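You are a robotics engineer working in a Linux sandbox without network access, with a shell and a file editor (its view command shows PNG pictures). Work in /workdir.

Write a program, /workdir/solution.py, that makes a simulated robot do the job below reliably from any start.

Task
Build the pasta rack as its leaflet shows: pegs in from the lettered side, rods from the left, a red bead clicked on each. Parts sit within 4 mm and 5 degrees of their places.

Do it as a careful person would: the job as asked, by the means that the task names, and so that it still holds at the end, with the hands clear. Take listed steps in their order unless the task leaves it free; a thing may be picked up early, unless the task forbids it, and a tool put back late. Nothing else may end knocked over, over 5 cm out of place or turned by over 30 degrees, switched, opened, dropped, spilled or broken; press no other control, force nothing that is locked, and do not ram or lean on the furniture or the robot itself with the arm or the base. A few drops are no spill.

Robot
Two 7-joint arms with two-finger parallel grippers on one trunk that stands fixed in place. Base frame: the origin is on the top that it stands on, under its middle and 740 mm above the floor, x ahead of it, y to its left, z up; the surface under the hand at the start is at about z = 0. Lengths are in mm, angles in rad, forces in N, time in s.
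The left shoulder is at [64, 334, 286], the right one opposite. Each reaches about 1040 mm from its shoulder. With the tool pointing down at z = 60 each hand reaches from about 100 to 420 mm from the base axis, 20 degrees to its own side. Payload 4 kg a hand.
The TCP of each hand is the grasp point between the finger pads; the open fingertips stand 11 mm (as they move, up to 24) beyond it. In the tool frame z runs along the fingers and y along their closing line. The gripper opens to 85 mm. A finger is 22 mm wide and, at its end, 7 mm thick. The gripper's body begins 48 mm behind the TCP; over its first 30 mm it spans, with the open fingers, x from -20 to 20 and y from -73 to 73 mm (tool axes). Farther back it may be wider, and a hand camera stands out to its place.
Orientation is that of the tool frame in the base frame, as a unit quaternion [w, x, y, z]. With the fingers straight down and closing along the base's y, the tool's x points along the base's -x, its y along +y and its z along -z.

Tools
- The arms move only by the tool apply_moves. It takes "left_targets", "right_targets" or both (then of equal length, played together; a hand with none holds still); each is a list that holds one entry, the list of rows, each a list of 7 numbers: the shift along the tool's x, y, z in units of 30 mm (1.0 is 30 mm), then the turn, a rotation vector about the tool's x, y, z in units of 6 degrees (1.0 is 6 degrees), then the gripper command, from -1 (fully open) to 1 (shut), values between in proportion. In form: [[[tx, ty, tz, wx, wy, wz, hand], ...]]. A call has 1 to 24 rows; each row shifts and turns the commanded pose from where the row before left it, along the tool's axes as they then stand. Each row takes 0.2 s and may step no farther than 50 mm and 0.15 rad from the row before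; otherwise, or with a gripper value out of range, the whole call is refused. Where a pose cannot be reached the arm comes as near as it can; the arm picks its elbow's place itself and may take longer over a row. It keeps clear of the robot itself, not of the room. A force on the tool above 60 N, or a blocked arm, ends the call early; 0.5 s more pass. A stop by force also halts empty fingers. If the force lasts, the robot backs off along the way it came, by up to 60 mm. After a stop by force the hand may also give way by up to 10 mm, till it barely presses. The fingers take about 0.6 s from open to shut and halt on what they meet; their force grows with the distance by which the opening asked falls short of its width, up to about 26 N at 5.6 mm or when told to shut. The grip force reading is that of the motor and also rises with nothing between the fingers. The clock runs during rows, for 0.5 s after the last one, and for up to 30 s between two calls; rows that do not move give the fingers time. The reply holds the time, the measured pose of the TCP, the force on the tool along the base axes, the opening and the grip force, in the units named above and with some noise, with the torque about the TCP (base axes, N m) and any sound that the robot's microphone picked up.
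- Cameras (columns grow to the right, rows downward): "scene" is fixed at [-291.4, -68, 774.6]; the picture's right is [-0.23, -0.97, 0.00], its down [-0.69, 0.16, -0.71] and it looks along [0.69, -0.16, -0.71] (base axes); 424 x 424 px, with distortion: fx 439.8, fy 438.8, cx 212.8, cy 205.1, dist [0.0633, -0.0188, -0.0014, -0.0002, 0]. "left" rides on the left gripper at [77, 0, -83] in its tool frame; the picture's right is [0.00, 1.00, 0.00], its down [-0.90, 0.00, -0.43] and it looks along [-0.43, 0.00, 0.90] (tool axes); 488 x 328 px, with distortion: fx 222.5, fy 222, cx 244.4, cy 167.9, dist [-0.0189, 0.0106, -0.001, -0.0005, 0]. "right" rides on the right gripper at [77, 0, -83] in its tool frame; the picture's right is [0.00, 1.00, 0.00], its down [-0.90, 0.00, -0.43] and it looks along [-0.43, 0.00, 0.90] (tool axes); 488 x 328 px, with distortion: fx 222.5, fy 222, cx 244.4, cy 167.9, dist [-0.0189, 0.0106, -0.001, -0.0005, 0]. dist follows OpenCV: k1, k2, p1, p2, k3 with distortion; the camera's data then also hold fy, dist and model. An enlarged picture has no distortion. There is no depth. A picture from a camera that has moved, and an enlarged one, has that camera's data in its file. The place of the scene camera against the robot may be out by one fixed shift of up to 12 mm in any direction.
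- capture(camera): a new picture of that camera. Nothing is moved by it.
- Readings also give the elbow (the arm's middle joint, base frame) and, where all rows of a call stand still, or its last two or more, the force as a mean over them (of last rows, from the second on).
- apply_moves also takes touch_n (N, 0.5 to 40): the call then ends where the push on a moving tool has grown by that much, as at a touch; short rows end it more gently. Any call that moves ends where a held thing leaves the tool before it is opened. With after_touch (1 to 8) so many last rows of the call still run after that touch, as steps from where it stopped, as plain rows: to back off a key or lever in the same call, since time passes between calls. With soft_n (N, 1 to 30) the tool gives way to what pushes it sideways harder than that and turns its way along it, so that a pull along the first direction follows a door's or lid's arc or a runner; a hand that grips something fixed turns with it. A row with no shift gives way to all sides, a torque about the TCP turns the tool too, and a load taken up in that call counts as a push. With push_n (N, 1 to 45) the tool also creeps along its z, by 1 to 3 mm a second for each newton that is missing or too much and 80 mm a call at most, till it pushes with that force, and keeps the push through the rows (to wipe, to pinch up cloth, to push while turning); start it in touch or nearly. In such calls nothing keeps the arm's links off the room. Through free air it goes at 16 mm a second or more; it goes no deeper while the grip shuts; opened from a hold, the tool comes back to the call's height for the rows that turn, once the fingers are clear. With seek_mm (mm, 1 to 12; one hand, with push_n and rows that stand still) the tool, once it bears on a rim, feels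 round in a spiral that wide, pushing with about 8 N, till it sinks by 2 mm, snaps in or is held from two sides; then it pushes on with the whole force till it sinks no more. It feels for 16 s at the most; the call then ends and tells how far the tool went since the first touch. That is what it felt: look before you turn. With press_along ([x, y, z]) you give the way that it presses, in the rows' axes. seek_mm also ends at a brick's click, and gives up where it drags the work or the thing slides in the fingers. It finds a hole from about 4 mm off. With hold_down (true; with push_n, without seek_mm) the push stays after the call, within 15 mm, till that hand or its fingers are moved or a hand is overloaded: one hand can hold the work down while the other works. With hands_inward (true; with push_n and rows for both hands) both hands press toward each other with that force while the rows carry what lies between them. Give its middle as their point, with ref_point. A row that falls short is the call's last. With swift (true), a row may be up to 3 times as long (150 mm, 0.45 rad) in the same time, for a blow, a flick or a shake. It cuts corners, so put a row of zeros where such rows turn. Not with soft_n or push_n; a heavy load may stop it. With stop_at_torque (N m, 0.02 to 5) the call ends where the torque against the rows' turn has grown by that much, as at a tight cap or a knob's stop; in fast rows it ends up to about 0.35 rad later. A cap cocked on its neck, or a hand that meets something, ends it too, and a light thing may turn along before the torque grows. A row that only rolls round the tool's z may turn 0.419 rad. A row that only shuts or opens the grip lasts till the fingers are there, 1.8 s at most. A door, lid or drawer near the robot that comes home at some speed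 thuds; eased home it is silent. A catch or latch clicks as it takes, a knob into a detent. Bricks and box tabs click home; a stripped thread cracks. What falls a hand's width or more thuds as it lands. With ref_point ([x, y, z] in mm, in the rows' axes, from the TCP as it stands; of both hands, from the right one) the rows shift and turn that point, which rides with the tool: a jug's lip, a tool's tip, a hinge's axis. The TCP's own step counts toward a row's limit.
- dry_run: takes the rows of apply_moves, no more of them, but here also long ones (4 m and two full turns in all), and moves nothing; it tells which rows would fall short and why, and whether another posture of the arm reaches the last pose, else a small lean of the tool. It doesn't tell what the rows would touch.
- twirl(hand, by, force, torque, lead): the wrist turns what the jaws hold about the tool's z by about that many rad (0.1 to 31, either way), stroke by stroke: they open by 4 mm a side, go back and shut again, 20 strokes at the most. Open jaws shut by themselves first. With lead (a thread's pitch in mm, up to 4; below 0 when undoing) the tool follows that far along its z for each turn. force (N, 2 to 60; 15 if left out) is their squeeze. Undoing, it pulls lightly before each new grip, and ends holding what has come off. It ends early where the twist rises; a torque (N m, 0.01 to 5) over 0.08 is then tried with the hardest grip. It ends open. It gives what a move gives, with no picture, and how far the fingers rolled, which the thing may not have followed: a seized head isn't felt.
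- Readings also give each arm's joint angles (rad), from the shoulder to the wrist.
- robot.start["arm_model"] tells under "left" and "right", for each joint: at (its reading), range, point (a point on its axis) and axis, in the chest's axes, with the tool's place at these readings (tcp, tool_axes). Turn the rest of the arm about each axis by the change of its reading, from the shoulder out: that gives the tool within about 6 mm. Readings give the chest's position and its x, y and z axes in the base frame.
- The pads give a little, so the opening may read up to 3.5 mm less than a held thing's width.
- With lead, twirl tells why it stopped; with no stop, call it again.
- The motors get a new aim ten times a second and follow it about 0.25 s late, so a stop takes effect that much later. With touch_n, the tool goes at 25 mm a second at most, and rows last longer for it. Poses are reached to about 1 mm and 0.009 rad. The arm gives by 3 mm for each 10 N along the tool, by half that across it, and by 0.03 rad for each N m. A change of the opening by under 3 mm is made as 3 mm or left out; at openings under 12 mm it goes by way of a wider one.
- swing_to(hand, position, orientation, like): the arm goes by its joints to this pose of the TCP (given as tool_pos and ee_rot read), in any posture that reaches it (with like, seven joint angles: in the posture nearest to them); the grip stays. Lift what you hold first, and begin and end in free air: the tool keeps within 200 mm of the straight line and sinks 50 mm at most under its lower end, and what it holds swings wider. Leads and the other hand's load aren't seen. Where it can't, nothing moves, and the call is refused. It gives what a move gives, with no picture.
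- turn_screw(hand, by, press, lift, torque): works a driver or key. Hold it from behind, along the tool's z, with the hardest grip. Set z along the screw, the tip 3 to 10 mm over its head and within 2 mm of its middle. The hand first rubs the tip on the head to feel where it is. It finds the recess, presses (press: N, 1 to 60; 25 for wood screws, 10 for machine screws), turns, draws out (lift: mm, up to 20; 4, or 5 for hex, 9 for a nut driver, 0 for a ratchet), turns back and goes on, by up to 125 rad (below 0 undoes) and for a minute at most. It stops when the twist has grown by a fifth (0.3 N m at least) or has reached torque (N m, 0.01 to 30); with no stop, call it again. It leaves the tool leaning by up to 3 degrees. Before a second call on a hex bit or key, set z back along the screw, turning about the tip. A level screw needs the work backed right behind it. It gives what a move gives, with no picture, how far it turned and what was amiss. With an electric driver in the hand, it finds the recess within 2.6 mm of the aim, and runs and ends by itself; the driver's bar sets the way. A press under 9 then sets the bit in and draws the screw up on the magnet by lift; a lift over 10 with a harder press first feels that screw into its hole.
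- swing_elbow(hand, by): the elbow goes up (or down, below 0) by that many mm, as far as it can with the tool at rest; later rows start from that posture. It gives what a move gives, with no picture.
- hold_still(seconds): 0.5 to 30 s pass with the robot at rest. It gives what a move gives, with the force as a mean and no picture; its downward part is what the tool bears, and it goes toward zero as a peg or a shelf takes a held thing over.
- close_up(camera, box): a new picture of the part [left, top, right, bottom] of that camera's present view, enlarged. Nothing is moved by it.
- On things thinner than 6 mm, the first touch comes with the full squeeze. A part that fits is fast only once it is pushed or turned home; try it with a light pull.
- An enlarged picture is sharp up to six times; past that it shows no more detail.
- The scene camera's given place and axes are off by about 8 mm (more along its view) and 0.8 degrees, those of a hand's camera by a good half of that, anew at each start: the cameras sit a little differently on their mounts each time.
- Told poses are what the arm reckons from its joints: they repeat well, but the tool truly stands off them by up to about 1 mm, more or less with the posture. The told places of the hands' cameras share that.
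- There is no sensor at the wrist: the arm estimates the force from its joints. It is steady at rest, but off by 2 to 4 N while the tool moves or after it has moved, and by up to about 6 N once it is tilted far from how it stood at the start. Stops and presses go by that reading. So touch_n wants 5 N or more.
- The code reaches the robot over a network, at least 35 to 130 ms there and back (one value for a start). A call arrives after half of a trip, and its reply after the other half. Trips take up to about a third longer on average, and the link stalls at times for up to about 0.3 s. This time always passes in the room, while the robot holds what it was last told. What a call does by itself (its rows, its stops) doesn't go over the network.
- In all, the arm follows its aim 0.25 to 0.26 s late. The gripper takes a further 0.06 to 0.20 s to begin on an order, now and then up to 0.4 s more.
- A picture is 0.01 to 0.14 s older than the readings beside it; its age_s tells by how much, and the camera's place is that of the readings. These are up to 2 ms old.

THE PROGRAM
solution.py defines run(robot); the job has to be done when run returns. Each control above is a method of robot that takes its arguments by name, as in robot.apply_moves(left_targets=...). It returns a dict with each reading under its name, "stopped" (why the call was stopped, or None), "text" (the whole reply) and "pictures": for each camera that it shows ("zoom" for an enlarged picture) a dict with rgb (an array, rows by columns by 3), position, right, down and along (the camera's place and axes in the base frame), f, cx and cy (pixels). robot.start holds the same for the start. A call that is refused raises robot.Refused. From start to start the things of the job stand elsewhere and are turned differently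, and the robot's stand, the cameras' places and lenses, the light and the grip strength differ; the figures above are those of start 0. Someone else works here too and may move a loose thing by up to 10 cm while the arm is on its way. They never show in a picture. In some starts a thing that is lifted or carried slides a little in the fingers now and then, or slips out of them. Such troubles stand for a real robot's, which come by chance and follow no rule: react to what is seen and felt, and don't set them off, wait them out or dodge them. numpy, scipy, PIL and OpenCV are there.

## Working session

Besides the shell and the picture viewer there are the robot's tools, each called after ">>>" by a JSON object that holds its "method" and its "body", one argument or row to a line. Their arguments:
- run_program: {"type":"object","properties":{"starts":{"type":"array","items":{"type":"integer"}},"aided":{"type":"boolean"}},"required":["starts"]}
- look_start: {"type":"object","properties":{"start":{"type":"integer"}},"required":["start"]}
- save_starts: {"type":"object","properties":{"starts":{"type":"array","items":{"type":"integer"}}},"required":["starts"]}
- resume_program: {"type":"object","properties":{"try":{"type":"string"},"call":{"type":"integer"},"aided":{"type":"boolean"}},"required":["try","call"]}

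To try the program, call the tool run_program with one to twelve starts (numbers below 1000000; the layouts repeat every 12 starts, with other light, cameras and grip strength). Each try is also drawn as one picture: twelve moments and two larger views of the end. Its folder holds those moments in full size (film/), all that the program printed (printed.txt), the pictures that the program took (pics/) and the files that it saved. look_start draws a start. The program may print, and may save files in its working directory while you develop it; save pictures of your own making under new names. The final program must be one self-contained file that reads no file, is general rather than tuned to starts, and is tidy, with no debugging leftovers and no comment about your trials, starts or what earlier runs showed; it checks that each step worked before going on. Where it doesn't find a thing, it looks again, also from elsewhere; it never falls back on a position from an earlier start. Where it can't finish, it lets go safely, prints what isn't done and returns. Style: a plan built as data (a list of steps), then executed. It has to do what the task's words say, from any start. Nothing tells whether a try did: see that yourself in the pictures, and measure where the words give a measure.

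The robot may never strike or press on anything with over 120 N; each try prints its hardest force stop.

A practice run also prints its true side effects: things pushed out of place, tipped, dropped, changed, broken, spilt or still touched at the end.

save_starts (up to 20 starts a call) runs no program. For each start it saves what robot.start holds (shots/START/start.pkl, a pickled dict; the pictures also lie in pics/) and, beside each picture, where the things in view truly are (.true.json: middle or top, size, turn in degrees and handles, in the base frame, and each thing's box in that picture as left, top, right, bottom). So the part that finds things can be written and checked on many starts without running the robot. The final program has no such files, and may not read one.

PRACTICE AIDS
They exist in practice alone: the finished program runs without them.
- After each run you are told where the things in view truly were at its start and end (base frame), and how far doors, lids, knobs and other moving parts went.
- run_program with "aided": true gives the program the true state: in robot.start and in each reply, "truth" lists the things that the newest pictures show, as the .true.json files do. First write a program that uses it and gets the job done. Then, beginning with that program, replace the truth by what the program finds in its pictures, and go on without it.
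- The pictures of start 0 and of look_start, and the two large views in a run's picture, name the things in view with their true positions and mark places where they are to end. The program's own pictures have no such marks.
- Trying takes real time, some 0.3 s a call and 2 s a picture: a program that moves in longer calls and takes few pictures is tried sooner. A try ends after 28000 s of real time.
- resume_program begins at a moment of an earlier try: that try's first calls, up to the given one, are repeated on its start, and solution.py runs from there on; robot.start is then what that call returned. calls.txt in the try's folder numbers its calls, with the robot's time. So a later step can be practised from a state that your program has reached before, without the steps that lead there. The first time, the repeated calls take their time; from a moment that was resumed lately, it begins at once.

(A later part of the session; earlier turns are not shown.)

>>> {"method": "run_program", "body": {
  "starts": [60,61,62,63,64,65,66,67,68,69,70,71]
}}

```text
start 60: the program ran to its end; ended at 2887 s after 1880 calls; force stops 0; side effects: none; picture: runs/044_start60/film.png
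truly, at the start (base frame, mm): rack foot middle [345.0, -319.0, 27.0], turned -145.0 degrees; rack post middle [796.0, -339.0, 9.0], turned 130.0 degrees; cross bar middle [607.0, -434.0, 22.0], turned 23.0 degrees; locking peg middle [681.0, -564.0, 8.0], turned -40.0 degrees; rack post middle [765.0, -438.0, 9.0], turned 148.0 degrees; cross bar middle [889.0, -305.0, 22.0], turned -126.0 degrees; locking peg middle [768.0, -606.0, 8.0], turned -24.0 degrees; drying rod middle [123.0, -183.0, 19.0], turned 53.0 degrees; drying rod middle [151.0, -146.0, 19.0], turned 53.0 degrees; drying rod middle [179.0, -110.0, 19.0], turned 53.0 degrees; drying rod middle [207.0, -73.0, 19.0], turned 53.0 degrees; drying rod middle [234.0, -37.0, 19.0], turned 53.0 degrees; end bead middle [445.0, -444.0, 11.0], turned 88.0 degrees; end bead middle [500.0, -481.0, 11.0], turned -86.0 degrees; end bead middle [541.0, -509.0, 11.0], turned -122.0 degrees; end bead middle [390.0, -616.0, 11.0], turned 0.0 degrees
truly, at the end (base frame, mm): rack foot middle [388.0, -234.0, 27.0], turned 60.0 degrees; rack post middle [444.0, -134.0, 135.0], turned -120.0 degrees; cross bar middle [331.0, -333.0, 254.0], turned -118.0 degrees; locking peg middle [342.0, -340.0, 39.0], turned 61.0 degrees; rack post middle [331.0, -334.0, 135.0], turned -119.0 degrees; cross bar middle [444.0, -134.0, 254.0], turned 60.0 degrees; locking peg middle [455.0, -140.0, 39.0], turned 59.0 degrees; drying rod middle [464.0, -277.0, 262.0], turned 150.0 degrees; drying rod middle [425.0, -258.0, 262.0], turned 150.0 degrees; drying rod middle [386.0, -237.0, 262.0], turned 150.0 degrees; drying rod middle [348.0, -215.0, 262.0], turned 150.0 degrees; drying rod middle [310.0, -194.0, 262.0], turned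 151.0 degrees; end bead middle [445.0, -444.0, 11.0], turned 88.0 degrees; end bead middle [500.0, -481.0, 11.0], turned -86.0 degrees; end bead middle [286.0, 45.0, 11.0], turned -135.0 degrees; end bead middle [390.0, -616.0, 11.0], turned 0.0 degrees
left peg: the foot is not where it was
right cross bar: a part slipped out of the fingers
bead 1: the right cross bar is not where it was
bead 1: the right cross bar is not where it was
bead 1: the right cross bar is not where it was
bead 1: the right cross bar is not where it was
bead 1: the right cross bar is not where it was
bead 1: the right cross bar is not where it was
bead 1: the right cross bar is not where it was
bead 1: the right cross bar is not where it was
Not done: bead 1, bead 2, bead 3, bead 4, bead 5, last look
t=2887 calls 1867 cpu 440

start 61: the program ran to its end; ended at 2494 s after 1755 calls; force stops 0; side effects: none; picture: runs/044_start61/film.png
truly, at the start (base frame, mm): rack foot middle [321.0, 212.0, 27.0], turned 2.0 degrees; rack post middle [595.0, -193.0, 9.0], turned 117.0 degrees; cross bar middle [394.0, -129.0, 22.0], turned -3.0 degrees; locking peg middle [237.0, -266.0, 8.0], turned -107.0 degrees; rack post middle [465.0, -157.0, 9.0], turned 84.0 degrees; cross bar middle [191.0, -44.0, 22.0], turned 96.0 degrees; locking peg middle [380.0, -276.0, 8.0], turned -114.0 degrees; drying rod middle [199.0, 485.0, 19.0], turned -9.0 degrees; drying rod middle [245.0, 478.0, 19.0], turned -9.0 degrees; drying rod middle [290.0, 471.0, 19.0], turned -9.0 degrees; drying rod middle [335.0, 463.0, 19.0], turned -9.0 degrees; drying rod middle [381.0, 456.0, 19.0], turned -9.0 degrees; end bead middle [154.0, 76.0, 11.0], turned -164.0 degrees; end bead middle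 [134.0, -102.0, 11.0], turned 157.0 degrees; end bead middle [267.0, -115.0, 11.0], turned -62.0 degrees; end bead middle [141.0, -166.0, 11.0], turned -160.0 degrees
truly, at the end (base frame, mm): rack foot middle [360.0, 118.0, 27.0], turned -80.0 degrees; rack post middle [380.0, 5.0, 135.0], turned 100.0 degrees; cross bar middle [380.0, 5.0, 254.0], turned 99.0 degrees; locking peg middle [367.0, 3.0, 39.0], turned -81.0 degrees; rack post middle [341.0, 231.0, 135.0], turned 100.0 degrees; cross bar middle [341.0, 229.0, 254.0], turned -80.0 degrees; locking peg middle [328.0, 230.0, 39.0], turned -79.0 degrees; drying rod middle [403.0, 126.0, 262.0], turned -170.0 degrees; drying rod middle [360.0, 118.0, 262.0], turned -170.0 degrees; drying rod middle [446.0, 135.0, 262.0], turned 10.0 degrees; drying rod middle [317.0, 111.0, 262.0], turned -171.0 degrees; drying rod middle [274.0, 103.0, 262.0], turned -170.0 degrees; end bead middle [298.0, -37.0, 262.0], turned -170.0 degrees; end bead middle [341.0, -30.0, 262.0], turned -170.0 degrees; end bead middle [672.0, 53.0, 14.0], turned 179.0 degrees; end bead middle [385.0, -23.0, 262.0], turned -170.0 degrees
rod 3: rod 3 does not go into the right cross bar
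bead 2: the right arm was stopped on its way: stopped (right hand): the held thing left the tool; the commanded pose is now the measured one
bead 4: the right arm was stopped on its way: stopped (right hand): the held thing left the tool; the commanded pose is now the measured one
bead 5: the right arm was stopped on its way: stopped (right hand): the held thing left the tool; the commanded pose is now the measured one
bead 5: no bead is to be found
bead 5: no bead is to be found
bead 5: no bead is to be found
bead 5: no bead is to be found
bead 5: no bead is to be found
bead 5: no bead is to be found
bead 5: no bead is to be found
Not done: bead 5, last look
t=2494 calls 1754 cpu 383

start 62: the program ran to its end; ended at 1699 s after 1195 calls; force stops 0; side effects: none; picture: runs/044_start62/film.png
truly, at the start (base frame, mm): rack foot middle [175.0, 62.0, 27.0], turned 102.0 degrees; rack post middle [523.0, -203.0, 9.0], turned 106.0 degrees; cross bar middle [388.0, -260.0, 22.0], turned -3.0 degrees; locking peg middle [186.0, -421.0, 8.0], turned -123.0 degrees; rack post middle [445.0, -300.0, 9.0], turned 90.0 degrees; cross bar middle [310.0, -248.0, 22.0], turned -170.0 degrees; locking peg middle [284.0, -442.0, 8.0], turned -89.0 degrees; drying rod middle [186.0, 454.0, 19.0], turned -21.0 degrees; drying rod middle [229.0, 437.0, 19.0], turned -21.0 degrees; drying rod middle [272.0, 420.0, 19.0], turned -21.0 degrees; drying rod middle [315.0, 404.0, 19.0], turned -21.0 degrees; drying rod middle [358.0, 387.0, 19.0], turned -21.0 degrees; end bead middle [228.0, -138.0, 11.0], turned -109.0 degrees; end bead middle [132.0, -155.0, 11.0], turned -39.0 degrees; end bead middle [212.0, -266.0, 11.0], turned 127.0 degrees;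 end bead middle [219.0, -350.0, 11.0], turned 59.0 degrees
truly, at the end (base frame, mm): rack foot middle [398.0, 26.0, 27.0], turned -93.0 degrees; rack post middle [404.0, 140.0, 135.0], turned 87.0 degrees; cross bar middle [391.0, -89.0, 254.0], turned -93.0 degrees; locking peg middle [379.0, -88.0, 39.0], turned -94.0 degrees; rack post middle [391.0, -89.0, 135.0], turned 87.0 degrees; cross bar middle [404.0, 139.0, 254.0], turned 86.0 degrees; locking peg middle [392.0, 142.0, 39.0], turned -94.0 degrees; drying rod middle [442.0, 25.0, 262.0], turned -3.0 degrees; drying rod middle [398.0, 27.0, 262.0], turned -3.0 degrees; drying rod middle [486.0, 21.0, 262.0], turned -3.0 degrees; drying rod middle [354.0, 30.0, 262.0], turned 177.0 degrees; drying rod middle [310.0, 33.0, 262.0], turned 177.0 degrees; end bead middle [303.0, -110.0, 262.0], turned 177.0 degrees; end bead middle [389.0, -115.0, 262.0], turned -4.0 degrees; end bead middle [346.0, -113.0, 262.0], turned 177.0 degrees; end bead middle [478.0, -122.0, 262.0], turned -3.0 degrees
left peg: left peg does not go into the foot
right cross bar: the left arm was stopped on its way: stopped (left hand): the held thing left the tool; the commanded pose is now the measured one
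bead 3: a part slipped out of the fingers
The rack is built.
t=1699 calls 1192 cpu 280

start 63: the program ran to its end; ended at 1294 s after 869 calls; force stops 0; side effects: none; picture: runs/044_start63/film.png
truly, at the start (base frame, mm): rack foot middle [286.0, 207.0, 27.0], turned 19.0 degrees; rack post middle [543.0, -147.0, 9.0], turned 108.0 degrees; cross bar middle [385.0, -182.0, 22.0], turned 4.0 degrees; locking peg middle [308.0, -264.0, 8.0], turned -77.0 degrees; rack post middle [450.0, -240.0, 9.0], turned 88.0 degrees; cross bar middle [323.0, -126.0, 22.0], turned 0.0 degrees; locking peg middle [270.0, -336.0, 8.0], turned -123.0 degrees; drying rod middle [229.0, 479.0, 19.0], turned 2.0 degrees; drying rod middle [275.0, 481.0, 19.0], turned 2.0 degrees; drying rod middle [321.0, 483.0, 19.0], turned 2.0 degrees; drying rod middle [367.0, 485.0, 19.0], turned 2.0 degrees; drying rod middle [413.0, 487.0, 19.0], turned 2.0 degrees; end bead middle [222.0, -37.0, 11.0], turned -134.0 degrees; end bead middle [197.0, -118.0, 11.0], turned -104.0 degrees; end bead middle [276.0, -103.0, 11.0], turned -155.0 degrees; end bead middle [107.0, -162.0, 11.0], turned 143.0 degrees
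truly, at the end (base frame, mm): rack foot middle [392.0, 147.0, 27.0], turned -91.0 degrees; rack post middle [393.0, 261.0, 135.0], turned 89.0 degrees; cross bar middle [390.0, 32.0, 254.0], turned 89.0 degrees; locking peg middle [381.0, 262.0, 39.0], turned -90.0 degrees; rack post middle [390.0, 32.0, 135.0], turned 89.0 degrees; cross bar middle [393.0, 259.0, 254.0], turned -91.0 degrees; locking peg middle [378.0, 32.0, 39.0], turned -91.0 degrees; drying rod middle [436.0, 147.0, 262.0], turned 0.0 degrees; drying rod middle [391.0, 148.0, 262.0], turned -1.0 degrees; drying rod middle [479.0, 145.0, 262.0], turned -1.0 degrees; drying rod middle [304.0, 150.0, 262.0], turned -1.0 degrees; drying rod middle [348.0, 148.0, 262.0], turned 0.0 degrees; end bead middle [347.0, 5.0, 262.0], turned 179.0 degrees; end bead middle [390.0, 5.0, 262.0], turned 179.0 degrees; end bead middle [302.0, 7.0, 262.0], turned 179.0 degrees; end bead middle [478.0, 2.0, 262.0], turned 179.0 degrees
The rack is built.
t=1294 calls 868 cpu 236

start 64: the program ran to its end; ended at 1453 s after 1002 calls; force stops 0; side effects: none; picture: runs/044_start64/film.png
truly, at the start (base frame, mm): rack foot middle [282.0, 182.0, 27.0], turned 16.0 degrees; rack post middle [528.0, -208.0, 9.0], turned 101.0 degrees; cross bar middle [390.0, -105.0, 22.0], turned 1.0 degrees; locking peg middle [306.0, -298.0, 8.0], turned -86.0 degrees; rack post middle [443.0, -210.0, 9.0], turned 89.0 degrees; cross bar middle [310.0, -153.0, 22.0], turned -5.0 degrees; locking peg middle [260.0, -361.0, 8.0], turned -83.0 degrees; drying rod middle [169.0, 493.0, 19.0], turned 9.0 degrees; drying rod middle [214.0, 500.0, 19.0], turned 9.0 degrees; drying rod middle [260.0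, 507.0, 19.0], turned 9.0 degrees; drying rod middle [305.0, 514.0, 19.0], turned 9.0 degrees; drying rod middle [351.0, 521.0, 19.0], turned 9.0 degrees; end bead middle [172.0, 1.0, 11.0], turned 11.0 degrees; end bead middle [237.0, -43.0, 11.0], turned -21.0 degrees; end bead middle [125.0, -43.0, 11.0], turned -134.0 degrees; end bead middle [171.0, -148.0, 11.0], turned -18.0 degrees
truly, at the end (base frame, mm): rack foot middle [362.0, 176.0, 27.0], turned -71.0 degrees; rack post middle [325.0, 284.0, 135.0], turned 109.0 degrees; cross bar middle [399.0, 68.0, 254.0], turned 109.0 degrees; locking peg middle [312.0, 281.0, 39.0], turned -71.0 degrees; rack post middle [399.0, 67.0, 135.0], turned -71.0 degrees; cross bar middle [325.0, 283.0, 254.0], turned -71.0 degrees; drying rod middle [404.0, 191.0, 262.0], turned -161.0 degrees; drying rod middle [361.0, 177.0, 262.0], turned -161.0 degrees; drying rod middle [445.0, 204.0, 262.0], turned 19.0 degrees; drying rod middle [320.0, 163.0, 262.0], turned -161.0 degrees; drying rod middle [278.0, 148.0, 262.0], turned -161.0 degrees; end bead middle [324.0, 13.0, 262.0], turned 19.0 degrees
right post: the right arm was stopped on its way: stopped (right hand): the held thing left the tool; the commanded pose is now the measured one
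bead 3: the fingers did not get hold of the bead
The rack is built.
t=1453 calls 1002 cpu 257

start 65: the program ran to its end; ended at 817 s after 413 calls; force stops 0; side effects: none; picture: runs/044_start65/film.png
truly, at the start (base frame, mm): rack foot middle [284.0, 451.0, 27.0], turned 3.0 degrees; rack post middle [604.0, 25.0, 9.0], turned 52.0 degrees; cross bar middle [331.0, 246.0, 22.0], turned 20.0 degrees; locking peg middle [260.0, -4.0, 8.0], turned -124.0 degrees; rack post middle [398.0, 4.0, 9.0], turned 79.0 degrees; cross bar middle [453.0, -228.0, 22.0], turned 86.0 degrees; locking peg middle [245.0, -162.0, 8.0], turned -111.0 degrees; drying rod middle [199.0, 764.0, 19.0], turned -22.0 degrees; drying rod middle [242.0, 747.0, 19.0], turned -22.0 degrees; drying rod middle [285.0, 730.0, 19.0], turned -22.0 degrees; drying rod middle [328.0, 713.0, 19.0], turned -22.0 degrees; drying rod middle [371.0, 697.0, 19.0], turned -22.0 degrees; end bead middle [249.0, 234.0, 11.0], turned 134.0 degrees; end bead middle [244.0, 116.0, 11.0], turned -106.0 degrees; end bead middle [148.0, -5.0, 11.0], turned -121.0 degrees; end bead middle [114.0, -91.0, 11.0], turned 77.0 degrees
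truly, at the end (base frame, mm): rack foot middle [360.0, 330.0, 27.0], turned -80.0 degrees; rack post middle [339.0, 443.0, 135.0], turned -80.0 degrees; cross bar middle [300.0, -97.0, 17.0], turned 175.0 degrees; locking peg middle [260.0, -2.0, 7.0], turned -129.0 degrees; rack post middle [379.0, 217.0, 135.0], turned 100.0 degrees; cross bar middle [453.0, -228.0, 22.0], turned 86.0 degrees; drying rod middle [199.0, 764.0, 19.0], turned -22.0 degrees; drying rod middle [242.0, 747.0, 19.0], turned -22.0 degrees; drying rod middle [285.0, 730.0, 19.0], turned -22.0 degrees; drying rod middle [328.0, 713.0, 19.0], turned -22.0 degrees; drying rod middle [371.0, 697.0, 19.0], turned -22.0 degrees; end bead middle [244.0, 116.0, 11.0], turned -106.0 degrees; end bead middle [198.0, 87.0, 11.0], turned -75.0 degrees; end bead middle [148.0, -5.0, 11.0], turned -121.0 degrees; end bead middle [114.0, -91.0, 11.0], turned 77.0 degrees
foot: the bar is not where it was
foot: the bar has not stayed where it was put
left peg: no peg can be brought to its seat
left peg: no peg can be brought to its seat
left peg: no peg can be brought to its seat
left peg: no peg can be brought to its seat
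left peg: no peg can be brought to its seat
left peg: no peg can be brought to its seat
left peg: no peg can be brought to its seat
left peg: no peg can be brought to its seat
Not done: left peg, right peg, left cross bar, right cross bar, rod 1, rod 2, rod 3, rod 4, rod 5, bead 1, bead 2, bead 3, bead 4, bead 5, last look
t=817 calls 406 cpu 293

start 66: the program ran to its end; ended at 1558 s after 1064 calls; force stops 0; side effects: none; picture: runs/044_start66/film.png
truly, at the start (base frame, mm): rack foot middle [206.0, 55.0, 27.0], turned 108.0 degrees; rack post middle [492.0, -290.0, 9.0], turned 91.0 degrees; cross bar middle [583.0, -330.0, 22.0], turned 164.0 degrees; locking peg middle [359.0, -301.0, 8.0], turned -77.0 degrees; rack post middle [445.0, -300.0, 9.0], turned 90.0 degrees; cross bar middle [375.0, -143.0, 22.0], turned -12.0 degrees; locking peg middle [367.0, -398.0, 8.0], turned -113.0 degrees; drying rod middle [151.0, 410.0, 19.0], turned 5.0 degrees; drying rod middle [197.0, 414.0, 19.0], turned 5.0 degrees; drying rod middle [243.0, 418.0, 19.0], turned 5.0 degrees; drying rod middle [289.0, 422.0, 19.0], turned 5.0 degrees; drying rod middle [335.0, 426.0, 19.0], turned 5.0 degrees; leaflet middle [565.0, 115.0, 133.0], turned -91.0 degrees
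truly, at the end (base frame, mm): rack foot middle [370.0, -10.0, 27.0], turned -93.0 degrees; rack post middle [376.0, 104.0, 135.0], turned -93.0 degrees; cross bar middle [376.0, 104.0, 254.0], turned 87.0 degrees; rack post middle [364.0, -125.0, 135.0], turned 87.0 degrees; cross bar middle [364.0, -125.0, 254.0], turned 87.0 degrees; locking peg middle [364.0, 105.0, 39.0], turned -92.0 degrees; drying rod middle [414.0, -11.0, 262.0], turned -3.0 degrees; drying rod middle [370.0, -8.0, 262.0], turned 177.0 degrees; drying rod middle [458.0, -12.0, 262.0], turned -3.0 degrees; drying rod middle [327.0, -6.0, 262.0], turned 176.0 degrees; drying rod middle [282.0, -4.0, 262.0], turned 176.0 degrees
foot: the right arm was stopped on its way: stopped (right hand): the held thing left the tool; the commanded pose is now the measured one
foot: the right arm was stopped on its way: stopped (right hand): the held thing left the tool; the commanded pose is now the measured one
foot: a part slipped out of the fingers
left post: the right arm was stopped on its way: stopped (right hand): the held thing left the tool; the commanded pose is now the measured one
The rack is built.
t=1558 calls 1061 cpu 304

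start 67: the program ran to its end; ended at 1532 s after 1056 calls; force stops 0; side effects: none; picture: runs/044_start67/film.png
truly, at the start (base frame, mm): rack foot middle [258.0, 317.0, 27.0], turned -92.0 degrees; rack post middle [555.0, 18.0, 9.0], turned 79.0 degrees; cross bar middle [251.0, 22.0, 22.0], turned 3.0 degrees; locking peg middle [257.0, -132.0, 8.0], turned -110.0 degrees; rack post middle [359.0, -11.0, 9.0], turned 103.0 degrees; cross bar middle [223.0, -289.0, 22.0], turned 60.0 degrees; locking peg middle [190.0, -196.0, 8.0], turned -92.0 degrees; drying rod middle [172.0, 680.0, 19.0], turned -1.0 degrees; drying rod middle [217.0, 679.0, 19.0], turned -1.0 degrees; drying rod middle [263.0, 678.0, 19.0], turned -1.0 degrees; drying rod middle [309.0, 677.0, 19.0], turned -1.0 degrees; drying rod middle [355.0, 676.0, 19.0], turned -1.0 degrees; end bead middle [121.0, 186.0, 11.0], turned -178.0 degrees; end bead middle [173.0, 103.0, 11.0], turned 11.0 degrees; end bead middle [51.0, 85.0, 11.0], turned -31.0 degrees; end bead middle [146.0, 48.0, 11.0], turned -134.0 degrees
truly, at the end (base frame, mm): rack foot middle [332.0, 298.0, 27.0], turned -91.0 degrees; rack post middle [333.0, 412.0, 135.0], turned 89.0 degrees; cross bar middle [333.0, 411.0, 254.0], turned 89.0 degrees; locking peg middle [321.0, 413.0, 39.0], turned -96.0 degrees; rack post middle [330.0, 183.0, 135.0], turned 89.0 degrees; cross bar middle [330.0, 183.0, 254.0], turned 89.0 degrees; locking peg middle [318.0, 183.0, 39.0], turned -91.0 degrees; drying rod middle [287.0, 300.0, 262.0], turned -1.0 degrees; drying rod middle [331.0, 299.0, 262.0], turned -1.0 degrees; drying rod middle [419.0, 298.0, 262.0], turned -1.0 degrees; drying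 rod middle [376.0, 298.0, 262.0], turned -1.0 degrees; drying rod middle [243.0, 300.0, 262.0], turned -1.0 degrees; end bead middle [242.0, 157.0, 262.0], turned -1.0 degrees; end bead middle [329.0, 156.0, 262.0], turned -1.0 degrees; end bead middle [286.0, 157.0, 262.0], turned -1.0 degrees; end bead middle [373.0, 155.0, 262.0], turned -1.0 degrees
bead 1: the fingers did not get hold of the bead
The rack is built.
t=1532 calls 1055 cpu 265

start 68: the program ran to its end; ended at 1368 s after 995 calls; force stops 0; side effects: none; picture: runs/044_start68/film.png
truly, at the start (base frame, mm): rack foot middle [244.0, 258.0, 27.0], turned -95.0 degrees; rack post middle [548.0, -122.0, 9.0], turned 64.0 degrees; cross bar middle [422.0, 229.0, 22.0], turned 159.0 degrees; locking peg middle [348.0, -133.0, 8.0], turned -77.0 degrees; rack post middle [426.0, -58.0, 9.0], turned 90.0 degrees; cross bar middle [167.0, -139.0, 22.0], turned 27.0 degrees; locking peg middle [404.0, -233.0, 8.0], turned -61.0 degrees; drying rod middle [178.0, 594.0, 19.0], turned 16.0 degrees; drying rod middle [222.0, 607.0, 19.0], turned 16.0 degrees; drying rod middle [266.0, 619.0, 19.0], turned 16.0 degrees; drying rod middle [310.0, 632.0, 19.0], turned 16.0 degrees; drying rod middle [355.0, 645.0, 19.0], turned 16.0 degrees; end bead middle [257.0, 62.0, 11.0], turned -104.0 degrees; end bead middle [64.0, 108.0, 11.0], turned 113.0 degrees; end bead middle [173.0, 34.0, 11.0], turned -102.0 degrees; end bead middle [260.0, -91.0, 11.0], turned -71.0 degrees
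truly, at the end (base frame, mm): rack foot middle [275.0, 270.0, 27.0], turned -89.0 degrees; rack post middle [272.0, 384.0, 135.0], turned 91.0 degrees; cross bar middle [272.0, 382.0, 254.0], turned 91.0 degrees; locking peg middle [260.0, 385.0, 39.0], turned -94.0 degrees; rack post middle [278.0, 155.0, 135.0], turned 91.0 degrees; cross bar middle [278.0, 156.0, 254.0], turned 91.0 degrees; locking peg middle [265.0, 155.0, 39.0], turned -89.0 degrees; drying rod middle [319.0, 272.0, 262.0], turned 1.0 degrees; drying rod middle [231.0, 269.0, 262.0], turned 1.0 degrees; drying rod middle [362.0, 275.0, 262.0], turned 1.0 degrees; drying rod middle [188.0, 271.0, 262.0], turned 1.0 degrees; drying rod middle [275.0, 271.0, 262.0], turned 1.0 degrees; end bead middle [322.0, 129.0, 262.0], turned 1.0 degrees; end bead middle [76.0, 26.0, 11.0], turned 116.0 degrees; end bead middle [278.0, 128.0, 262.0], turned 1.0 degrees; end bead middle [234.0, 126.0, 262.0], turned -179.0 degrees
bead 4: the fingers did not get hold of the bead
bead 5: no bead can be brought to its seat
bead 5: no bead can be brought to its seat
bead 5: no bead can be brought to its seat
bead 5: no bead can be brought to its seat
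bead 5: no bead can be brought to its seat
bead 5: no bead can be brought to its seat
bead 5: no bead can be brought to its seat
bead 5: no bead can be brought to its seat
Not done: bead 5, last look
t=1368 calls 994 cpu 278

start 69: the program ran to its end; ended at 1524 s after 1090 calls; force stops 0; side effects: none; picture: runs/044_start69/film.png
truly, at the start (base frame, mm): rack foot middle [265.0, 173.0, 27.0], turned 14.0 degrees; rack post middle [573.0, -194.0, 9.0], turned 117.0 degrees; cross bar middle [334.0, -158.0, 22.0], turned -8.0 degrees; locking peg middle [314.0, -295.0, 8.0], turned -98.0 degrees; rack post middle [428.0, -71.0, 9.0], turned 79.0 degrees; cross bar middle [111.0, -107.0, 22.0], turned -5.0 degrees; locking peg middle [314.0, -367.0, 8.0], turned -60.0 degrees; drying rod middle [209.0, 532.0, 19.0], turned -18.0 degrees; drying rod middle [253.0, 518.0, 19.0], turned -18.0 degrees; drying rod middle [297.0, 504.0, 19.0], turned -18.0 degrees; drying rod middle [341.0, 490.0, 19.0], turned -18.0 degrees; end bead middle [218.0, 16.0, 11.0], turned 28.0 degrees; end bead middle [164.0, -100.0, 11.0], turned -64.0 degrees; end bead middle [301.0, -5.0, 11.0], turned 62.0 degrees; end bead middle [257.0, -152.0, 11.0], turned 57.0 degrees; end bead middle [177.0, -253.0, 11.0], turned -160.0 degrees
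truly, at the end (base frame, mm): rack foot middle [368.0, 158.0, 27.0], turned -77.0 degrees; rack post middle [393.0, 46.0, 135.0], turned 102.0 degrees; cross bar middle [343.0, 269.0, 254.0], turned -77.0 degrees; locking peg middle [380.0, 44.0, 39.0], turned -78.0 degrees; rack post middle [343.0, 270.0, 135.0], turned 103.0 degrees; cross bar middle [393.0, 46.0, 254.0], turned -78.0 degrees; locking peg middle [329.0, 267.0, 39.0], turned -75.0 degrees; drying rod middle [324.0, 150.0, 262.0], turned 13.0 degrees; drying rod middle [281.0, 140.0, 262.0], turned 13.0 degrees; drying rod middle [453.0, 179.0, 262.0], turned 13.0 degrees; drying rod middle [410.0, 169.0, 262.0], turned 13.0 degrees; drying rod middle [367.0, 160.0, 262.0], turned -167.0 degrees; end bead middle [355.0, 11.0, 262.0], turned -167.0 degrees; end bead middle [441.0, 30.0, 262.0], turned 13.0 degrees; end bead middle [312.0, 1.0, 262.0], turned -167.0 degrees; end bead middle [399.0, 20.0, 262.0], turned -166.0 degrees
foot: the fingers met something on their way to the post
rod 2: rod 2 does not go into the right cross bar
rod 2: not in its seat: rod 1
The rack is built.
t=1524 calls 1089 cpu 276

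start 70: the program ran to its end; ended at 1578 s after 1104 calls; force stops 0; side effects: none; picture: runs/044_start70/film.png
truly, at the start (base frame, mm): rack foot middle [283.0, 58.0, 27.0], turned -94.0 degrees; rack post middle [521.0, -236.0, 9.0], turned 92.0 degrees; cross bar middle [393.0, -183.0, 22.0], turned 2.0 degrees; locking peg middle [250.0, -380.0, 8.0], turned -95.0 degrees; rack post middle [460.0, -289.0, 9.0], turned 92.0 degrees; cross bar middle [334.0, -255.0, 22.0], turned -6.0 degrees; locking peg middle [324.0, -465.0, 8.0], turned -72.0 degrees; drying rod middle [257.0, 393.0, 19.0], turned 0.0 degrees; drying rod middle [303.0, 393.0, 19.0], turned 0.0 degrees; drying rod middle [349.0, 392.0, 19.0], turned 0.0 degrees; drying rod middle [395.0, 392.0, 19.0], turned 0.0 degrees; drying rod middle [441.0, 392.0, 19.0], turned 0.0 degrees; end bead middle [257.0, -128.0, 11.0], turned -57.0 degrees; end bead middle [88.0, -181.0, 11.0], turned -26.0 degrees; end bead middle [146.0, -208.0, 11.0], turned -114.0 degrees; end bead middle [133.0, -302.0, 11.0], turned 43.0 degrees
truly, at the end (base frame, mm): rack foot middle [306.0, 57.0, 27.0], turned -92.0 degrees; rack post middle [311.0, 172.0, 135.0], turned 87.0 degrees; cross bar middle [301.0, -57.0, 254.0], turned 88.0 degrees; locking peg middle [289.0, -57.0, 39.0], turned -93.0 degrees; rack post middle [301.0, -57.0, 135.0], turned -93.0 degrees; cross bar middle [311.0, 171.0, 254.0], turned -93.0 degrees; locking peg middle [299.0, 173.0, 39.0], turned -91.0 degrees; drying rod middle [394.0, 54.0, 262.0], turned -3.0 degrees; drying rod middle [351.0, 58.0, 262.0], turned 177.0 degrees; drying rod middle [306.0, 59.0, 262.0], turned 177.0 degrees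; drying rod middle [219.0, 63.0, 262.0], turned 178.0 degrees; drying rod middle [263.0, 61.0, 262.0], turned 178.0 degrees; end bead middle [387.0, -89.0, 262.0], turned -3.0 degrees; end bead middle [345.0, -85.0, 262.0], turned -2.0 degrees
right post: the post is not where it was
bead 5: bead 5 has shifted in the fingers
The rack is built.
t=1578 calls 1099 cpu 267

start 71: the program ran to its end; ended at 2096 s after 1288 calls; force stops 0; side effects: none; picture: runs/044_start71/film.png
truly, at the start (base frame, mm): rack foot middle [299.0, 212.0, 27.0], turned -29.0 degrees; rack post middle [291.0, -256.0, 9.0], turned 29.0 degrees; cross bar middle [184.0, -64.0, 22.0], turned -47.0 degrees; locking peg middle [35.0, -154.0, 8.0], turned -135.0 degrees; rack post middle [168.0, -165.0, 9.0], turned 48.0 degrees; cross bar middle [98.0, -20.0, 22.0], turned -39.0 degrees; locking peg middle [18.0, -205.0, 8.0], turned -156.0 degrees; drying rod middle [477.0, 547.0, 19.0], turned -60.0 degrees; drying rod middle [500.0, 507.0, 19.0], turned -60.0 degrees; drying rod middle [523.0, 467.0, 19.0], turned -60.0 degrees; drying rod middle [546.0, 427.0, 19.0], turned -60.0 degrees; drying rod middle [568.0, 387.0, 19.0], turned -60.0 degrees; end bead middle [133.0, 135.0, 11.0], turned -154.0 degrees; end bead middle [43.0, 118.0, 11.0], turned 158.0 degrees; end bead middle [30.0, 173.0, 11.0], turned -134.0 degrees; end bead middle [96.0, 72.0, 11.0], turned 175.0 degrees
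truly, at the end (base frame, mm): rack foot middle [328.0, 208.0, 27.0], turned -79.0 degrees; rack post middle [350.0, 96.0, 135.0], turned 101.0 degrees; cross bar middle [307.0, 319.0, 254.0], turned -80.0 degrees; locking peg middle [338.0, 93.0, 39.0], turned -80.0 degrees; rack post middle [307.0, 320.0, 135.0], turned -79.0 degrees; cross bar middle [350.0, 96.0, 254.0], turned -79.0 degrees; locking peg middle [294.0, 319.0, 39.0], turned -79.0 degrees; drying rod middle [241.0, 195.0, 262.0], turned -169.0 degrees; drying rod middle [285.0, 200.0, 262.0], turned 11.0 degrees; drying rod middle [415.0, 224.0, 262.0], turned 11.0 degrees; drying rod middle [328.0, 209.0, 262.0], turned 11.0 degrees; drying rod middle [371.0, 216.0, 262.0], turned 11.0 degrees; end bead middle [268.0, 55.0, 262.0], turned -169.0 degrees; end bead middle [399.0, 76.0, 262.0], turned -169.0 degrees; end bead middle [356.0, 69.0, 262.0], turned 11.0 degrees; end bead middle [313.0, 60.0, 262.0], turned -169.0 degrees
The rack is built.
t=2096 calls 1283 cpu 417
```

```bash
cd /workdir; ls; wc -l src/*.py solution.py; ls runs | tail -15; cat dev/lg.sh
```

```text
__pycache__
dev
pics
runs
shots
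solution.py
src
start0
    95 src/a_geometry.py
   126 src/b_shapes.py
    89 src/b_shapes2.py
   248 src/c_fit.py
   301 src/d_arms.py
   294 src/e_rig.py
   442 src/f_plan.py
   198 src/g_chart.py
   206 src/h_work.py
   241 src/i_survey.py
   396 src/j_fit.py
   289 src/k_build.py
  3074 solution.py
  5999 total
043_start51
043_start57
043_start59
044_start60
044_start61
044_start62
044_start63
044_start64
044_start65
044_start66
044_start67
044_start68
044_start69
044_start70
044_start71
#!/bin/bash
# lg.sh run [from-call] [to-call]
awk -v a=${2:-0} -v b=${3:-99999} '{ if (match($0,/^#[0-9]+/)) n=substr($0,2,RLENGTH-1)+0; if (n>=a && n<=b) print }' /workdir/runs/$1/log.txt | grep -v " site \|^  [+-]\|^    \|calibrated\|orient\|=====" | sed 's/array//g; s/np.float64//g; s/stopped in row \([0-9]*\) ([a-z ]*): the force on the tool changed by as much as was asked[^|]*/TOUCH\1 /; s/  */ /g; s/| None | \[\]//' | cut -c1-${W:-170}
```

```bash
cd /workdir; cat src/k_build.py
```

```text
# ------------------------------------------------------------------ carrying out the plan

ATTEMPTS = 8


class Builder:
    """Carries out the steps; each action raises Trouble unless it has seen that it worked."""

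    def __init__(self, robot):
        self.rig = Rig(robot)
        self.surveyor, self.worker = Surveyor(self.rig), Worker(self.rig)
        self.fitter, self.planner = Fitter(self.worker), self.worker.planner
        self.rack, self.done, self.place = self.fitter.rack, [], None

    def loose(self, *kinds):
        return [thing for thing in self.rig.things if thing.kind in kinds and thing not in self.rack.values()]

    def to_do(self):
        return [step for step in PLAN if not any(step is past for past in self.done)]

    def keep_clear(self):
        return [] if self.place is None else [site(self.place, 60)]

    # the actions

    def survey(self, step):
        self.surveyor.survey()

    def stand(self, step):
        """Clears a place at which the arms can do all steps, and stands the foot there."""
        if not self.loose("foot") or any(self.surveyor.missing(kinds) for kinds in STOCK):
            raise Trouble("not all parts are to be found")
        foot = self.loose("foot")[0]
        rehearsal = Rehearsal(self.planner, foot)
        if self.place is None:
            self.place = rehearsal.best_place()
        if self.place is None:
            raise Trouble("there is no place at which the rack can be built")
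        for part, detour in itertools.islice(iter(lambda: rehearsal.clearing(self.place), None), 15):
            self.worker.move(part, detour)
        far, angle = apart(foot.T, self.place)
        if far > 10 or angle > 2:
            ways = rehearsal.ways_to_move(self.place, self.planner.picks(foot, self.rig.things, 12))
            if not ways or len(rehearsal.uncovered(self.place)) < len(rehearsal.parts):
                self.place = None
                raise Trouble("the foot can't be brought to its place")
            self.worker.move(foot, (*min(ways, key=lambda way: way[0])[1:], self.place))
            self.surveyor.calibrate(foot, [], 2)
        self.rack["foot"] = foot

    def stand_anew(self):
        self.done = [past for past in self.done if past.name != "foot"]
        self.rack.clear()
        raise Trouble("the foot has left its place")

    def workable(self, T):
        """Whether, with the foot at T, all steps that are left have a way and the rack shuts no loose part in."""
        rehearsal, change = Rehearsal(self.planner, self.rack["foot"]), T @ inv(self.rack["foot"].T)
        things = rehearsal.fixed + [Thing(part.kind, change @ part.T) for part in self.rack.values()]
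        return (all(self.planner.picks(part, things, 1) or not self.planner.picks(part, rehearsal.fixed, 1) for part in self.loose(*STANDOFF))
                and all(rehearsal.feasible(step, T) for step in self.to_do()[::-1] if step.seat is not None))

    def keep_workable(self, step):
        """Where the rack has been pushed so that the rest of the job can't be done, brings it back to where it can."""
        foot, rack = self.rack["foot"], list(self.rack.values())
        if np.less(apart(foot.T, self.place), (10, 2)).all() and Rehearsal(self.planner, foot).feasible(step, foot.T):
            return
        for _ in range(3):
            note("off place", np.round(apart(foot.T, self.place), 1))
            if self.workable(foot.T):
                self.place = foot.T
                return
            if len(rack) == 1:
                self.stand_anew()
            places = (moved(self.place, far * way) for far in (0, 30, 60) for way in (circle(1)[::3] if far else [X]))
            found = next(((T, *way) for T in places for way in [self.planner.dragging(rack, T)] if way and self.workable(T)), None)
            note("drag to", found and untwist(found[0]))
            if not found:
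                return
            self.worker.drag(rack, *found)
            self.check()

    def make_sure(self, part):
        """Looks again which way round a part lies; where its neighbours hide that, after moving it into the open."""
        self.surveyor.study(part)
        detour = not part.sure and self.planner.detour(part, self.keep_clear() + [Thing(part.kind, part.T)])
        if detour:
            self.worker.move(part, detour)
            self.surveyor.study(part)
        part.sure = True

    def hemming(self, part):
        """The loose neighbours that keep the fingers from a part, alone or together."""
        neighbours, freeing = sorted((t for t in self.loose(*STANDOFF) if t is not part), key=lambda t: -overlap(t, part))[:4], []
        for group in (set(group) for count in range(4) for group in itertools.combinations(neighbours, count)):
            if not any(smaller <= group for smaller in freeing) and self.planner.picks(part, [t for t in self.rig.things if t not in group], 1):
                freeing.append(group)
        return list(dict.fromkeys(t for group in freeing for t in neighbours if t in group))

    def detours(self, step, parts):
        """Moves that may bring a part within reach of its seat: shifting it, tipping it over, or shifting what hems it in."""
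        rig, planner, rack = self.rig, self.planner, list(self.rack.values())
        for part in parts:
            yield part, planner.staging(step, self.fitter.seat(step), part, rig.things, rack, self.keep_clear())
        for part in parts:
            for grasp, rest in tippings(part.kind, part.T) if part.kind in ("bar", "bead") else ():
                picks = planner.picks(part, rig.things, choices=[grasp])
                yield part, picks and planner.staging(step, self.fitter.seat(step), part, rig.things, rack, self.keep_clear(), picks, rest)
        for part in parts:
            for neighbour in self.hemming(part):
                yield neighbour, planner.detour(neighbour, self.keep_clear() + [Thing(t.kind, t.T) for t in (part, neighbour)])
        for part in parts:
            yield part, planner.detour(part, self.keep_clear() + [Thing(part.kind, part.T)])

    def fetch(self, step):
        """Takes a part so that it can go straight to its seat; where none lies handy, first shifts one, or its neighbour."""
        for _ in range(4):
            parts, target, rack = self.loose(step.kind), self.fitter.seat(step), list(self.rack.values())
            if not parts:
                raise Trouble("no %s is to be found" % step.kind)
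            for part in parts:
                if not part.sure:
                    self.make_sure(part)
            found = [(*way, part) for part in parts for way in [self.planner.direct(step, target, part, self.rig.things, rack)] if way]
            if found:
                _, pick, T, grasp, part = min(found, key=lambda entry: entry[0])
                note("fetch " + step.name, (pick.hand, grasp.tilt, grasp.G[:3, 3].round(), part.middle.round()))
                self.worker.take(part, pick, T, grasp)
                return pick.hand, grasp
            part, detour = next((entry for entry in self.detours(step, parts) if entry[1]), (None, None))
            if not detour:
                break
            self.worker.move(part, detour)
        raise Trouble("no %s can be brought to its seat" % step.kind)

    def fit_part(self, step, insert):
        """Brings a part before its seat, has it inserted, lets go of it and looks whether it stays."""
        rig = self.rig
        self.keep_workable(step)
        if step.action == "feed":
            way, grasp = self.fitter.regrip(step)
        else:
            hand, grasp = self.fetch(step)
            way = self.fitter.approach(step, hand, grasp)
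        rig.busy = {way.hand}
        insert(step, way.hand, way.trail)
        rig.busy, self.rack[step.name], self.worker.in_hand = set(), rig.load[way.hand][0], None
        self.done.append(step)
        if step.kind == "rod":
            self.worker.release(way.hand, grasp.opening, 55 * Z)
        else:
            self.worker.release(way.hand, grasp.width + GAPE / 2, -45 * rig.aim[way.hand][:3, 2])
        self.inspect([step])

    def sink(self, step):
        self.fit_part(step, self.fitter.sink)

    def thread(self, step):
        self.fit_part(step, self.fitter.thread)

    feed = thread

    def pin(self, step):
        self.fit_part(step, self.fitter.pin)

    def click(self, step):
        self.inspect([past for past in self.done if past.name in step.mates and past.action == "feed"])
        self.fit_part(step, self.fitter.click)

    def gone(self, step):
        """Whether a fitted part has left its seat: no view shows it there, and two should have."""
        misses = 0
        for view in self.surveyor.views_of(self.rack[step.name]):
            seen = self.fitter.see_part(step, view)
            if seen:
                return False
            misses += seen is not None
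        return misses > 1

    def inspect(self, steps):
        """Looks for the parts of these steps, unless they bear others.

        One that is gone counts as lost, and its steps as not done; a rod that has crept back is to be fed again.
        """
        amiss = []
        for step in steps[::-1]:
            if any(step.name in past.mates for past in self.done):
                continue
            if self.gone(step):
                self.rig.things.remove(self.rack.pop(step.name))
                self.done = [past for past in self.done if past.name != step.name]
            elif step.action == "feed" and self.fitter.lacks(step) > CREEP:
                self.done = [past for past in self.done if past is not step]
            else:
                continue
            amiss.append(step.name)
        if amiss:
            raise Trouble("not in its seat: " + ", ".join(amiss))

    def check(self, step=None):
        """Looks the whole rack over, as far as it is built; a bare foot that was moved is to be stood up anew."""
        foot = self.rack["foot"]
        if not any(self.fitter.see_foot(view) for view in self.surveyor.views_of(foot)):
            self.surveyor.find_rack(foot, list(self.rack.values()))
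            if len(self.rack) == 1:
                self.stand_anew()
        self.inspect(list({past.name: past for past in self.done if past.seat is not None}.values()))

    # mending

    def unload(self, hand, step):
        """Frees a hand of its load: a half threaded rod stays in its bar, anything else goes back on the table."""
        rig, (part, H) = self.rig, self.rig.load[hand]
        part.T = rig.sighted(hand) @ H
        if rig.opening(hand) < 3:
            rig.load[hand] = None
            return
        if step.seat is not None and part.kind == step.kind:
            self.fitter.back_out(step, hand)
        if part in self.rack.values():
            self.worker.release(hand, rig.opening(hand) + GAPE, 55 * Z)
        else:
            detour = self.planner.detour(part, [] if part.kind == "foot" else self.keep_clear(), picks=[self.worker.taken[hand]])
            if not detour:
                raise Trouble("there is no place for the %s" % part.kind)
            part.sure = part.kind not in TELLS
            self.worker.put(hand, detour[3], detour[2])

    def let_go(self, step):
        rig = self.rig
        rig.busy = set()
        for hand in HANDS:
            if rig.load[hand]:
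                self.unload(hand, step)
            elif 3 < rig.opening(hand) < 70 and rig.asked[hand] == 0:
                rig.grip(hand, rig.opening(hand) + GAPE)
            self.worker.withdraw(hand)

    def recover(self, step):
        """After a trouble: frees the hands, and finds out anew where the parts are."""
        rig = self.rig
        self.let_go(step)
        if self.done:
            lost = [thing for thing in rig.things if thing is self.worker.in_hand or thing.kind == "unknown"]
            rig.things, self.worker.in_hand = [thing for thing in rig.things if thing not in lost], None
            if lost or any(self.surveyor.missing(kinds) for kinds in STOCK):
                near = [*self.loose("foot"), *self.rack.values(), *lost]
                self.surveyor.recount(near[-1].middle if near else 340 * X, self.loose("foot", *STANDOFF))
        if "foot" in self.rack:
            self.check()

    def build(self):
        """Goes through the plan, mending what goes wrong, till all is done or a step has failed too often."""
        failures, shaken = Counter(), False
        while self.to_do() and max(failures.values(), default=0) < ATTEMPTS:
            step = self.to_do()[0]
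            try:
                if shaken:
                    self.recover(last)
                shaken, last = False, step
                step = self.to_do()[0]
                note("STEP %s %s" % (step.name, step.action), self.rig.reading["clock"])
                getattr(self, step.action)(step)
                if step.seat is None:
                    self.done.append(step)
            except (Trouble, self.rig.robot.Refused) as trouble:
                print("%s: %s" % (step.name, trouble)); note("TROUBLE", str(trouble))
                failures[step.name] += 1
                shaken = True

    def finish(self):
        """Lets go of everything, takes the hands clear and tells what is left undone."""
        left = self.to_do()
        tasks = [lambda: self.let_go(left[0] if left else PLAN[-1])] + [lambda hand=hand: self.rig.park(hand) for hand in HANDS if self.done]
        for task in itertools.islice(tasks, 9):
            try:
                task()
            except (Trouble, self.rig.robot.Refused) as trouble:
                print("clearing the hands: %s" % trouble)
                tasks.append(task)
        print("Not done: " + ", ".join(dict.fromkeys(step.name for step in left)) if left else "The rack is built.")


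def run(robot):
    builder = Builder(robot)
    builder.build()
    builder.finish()
```

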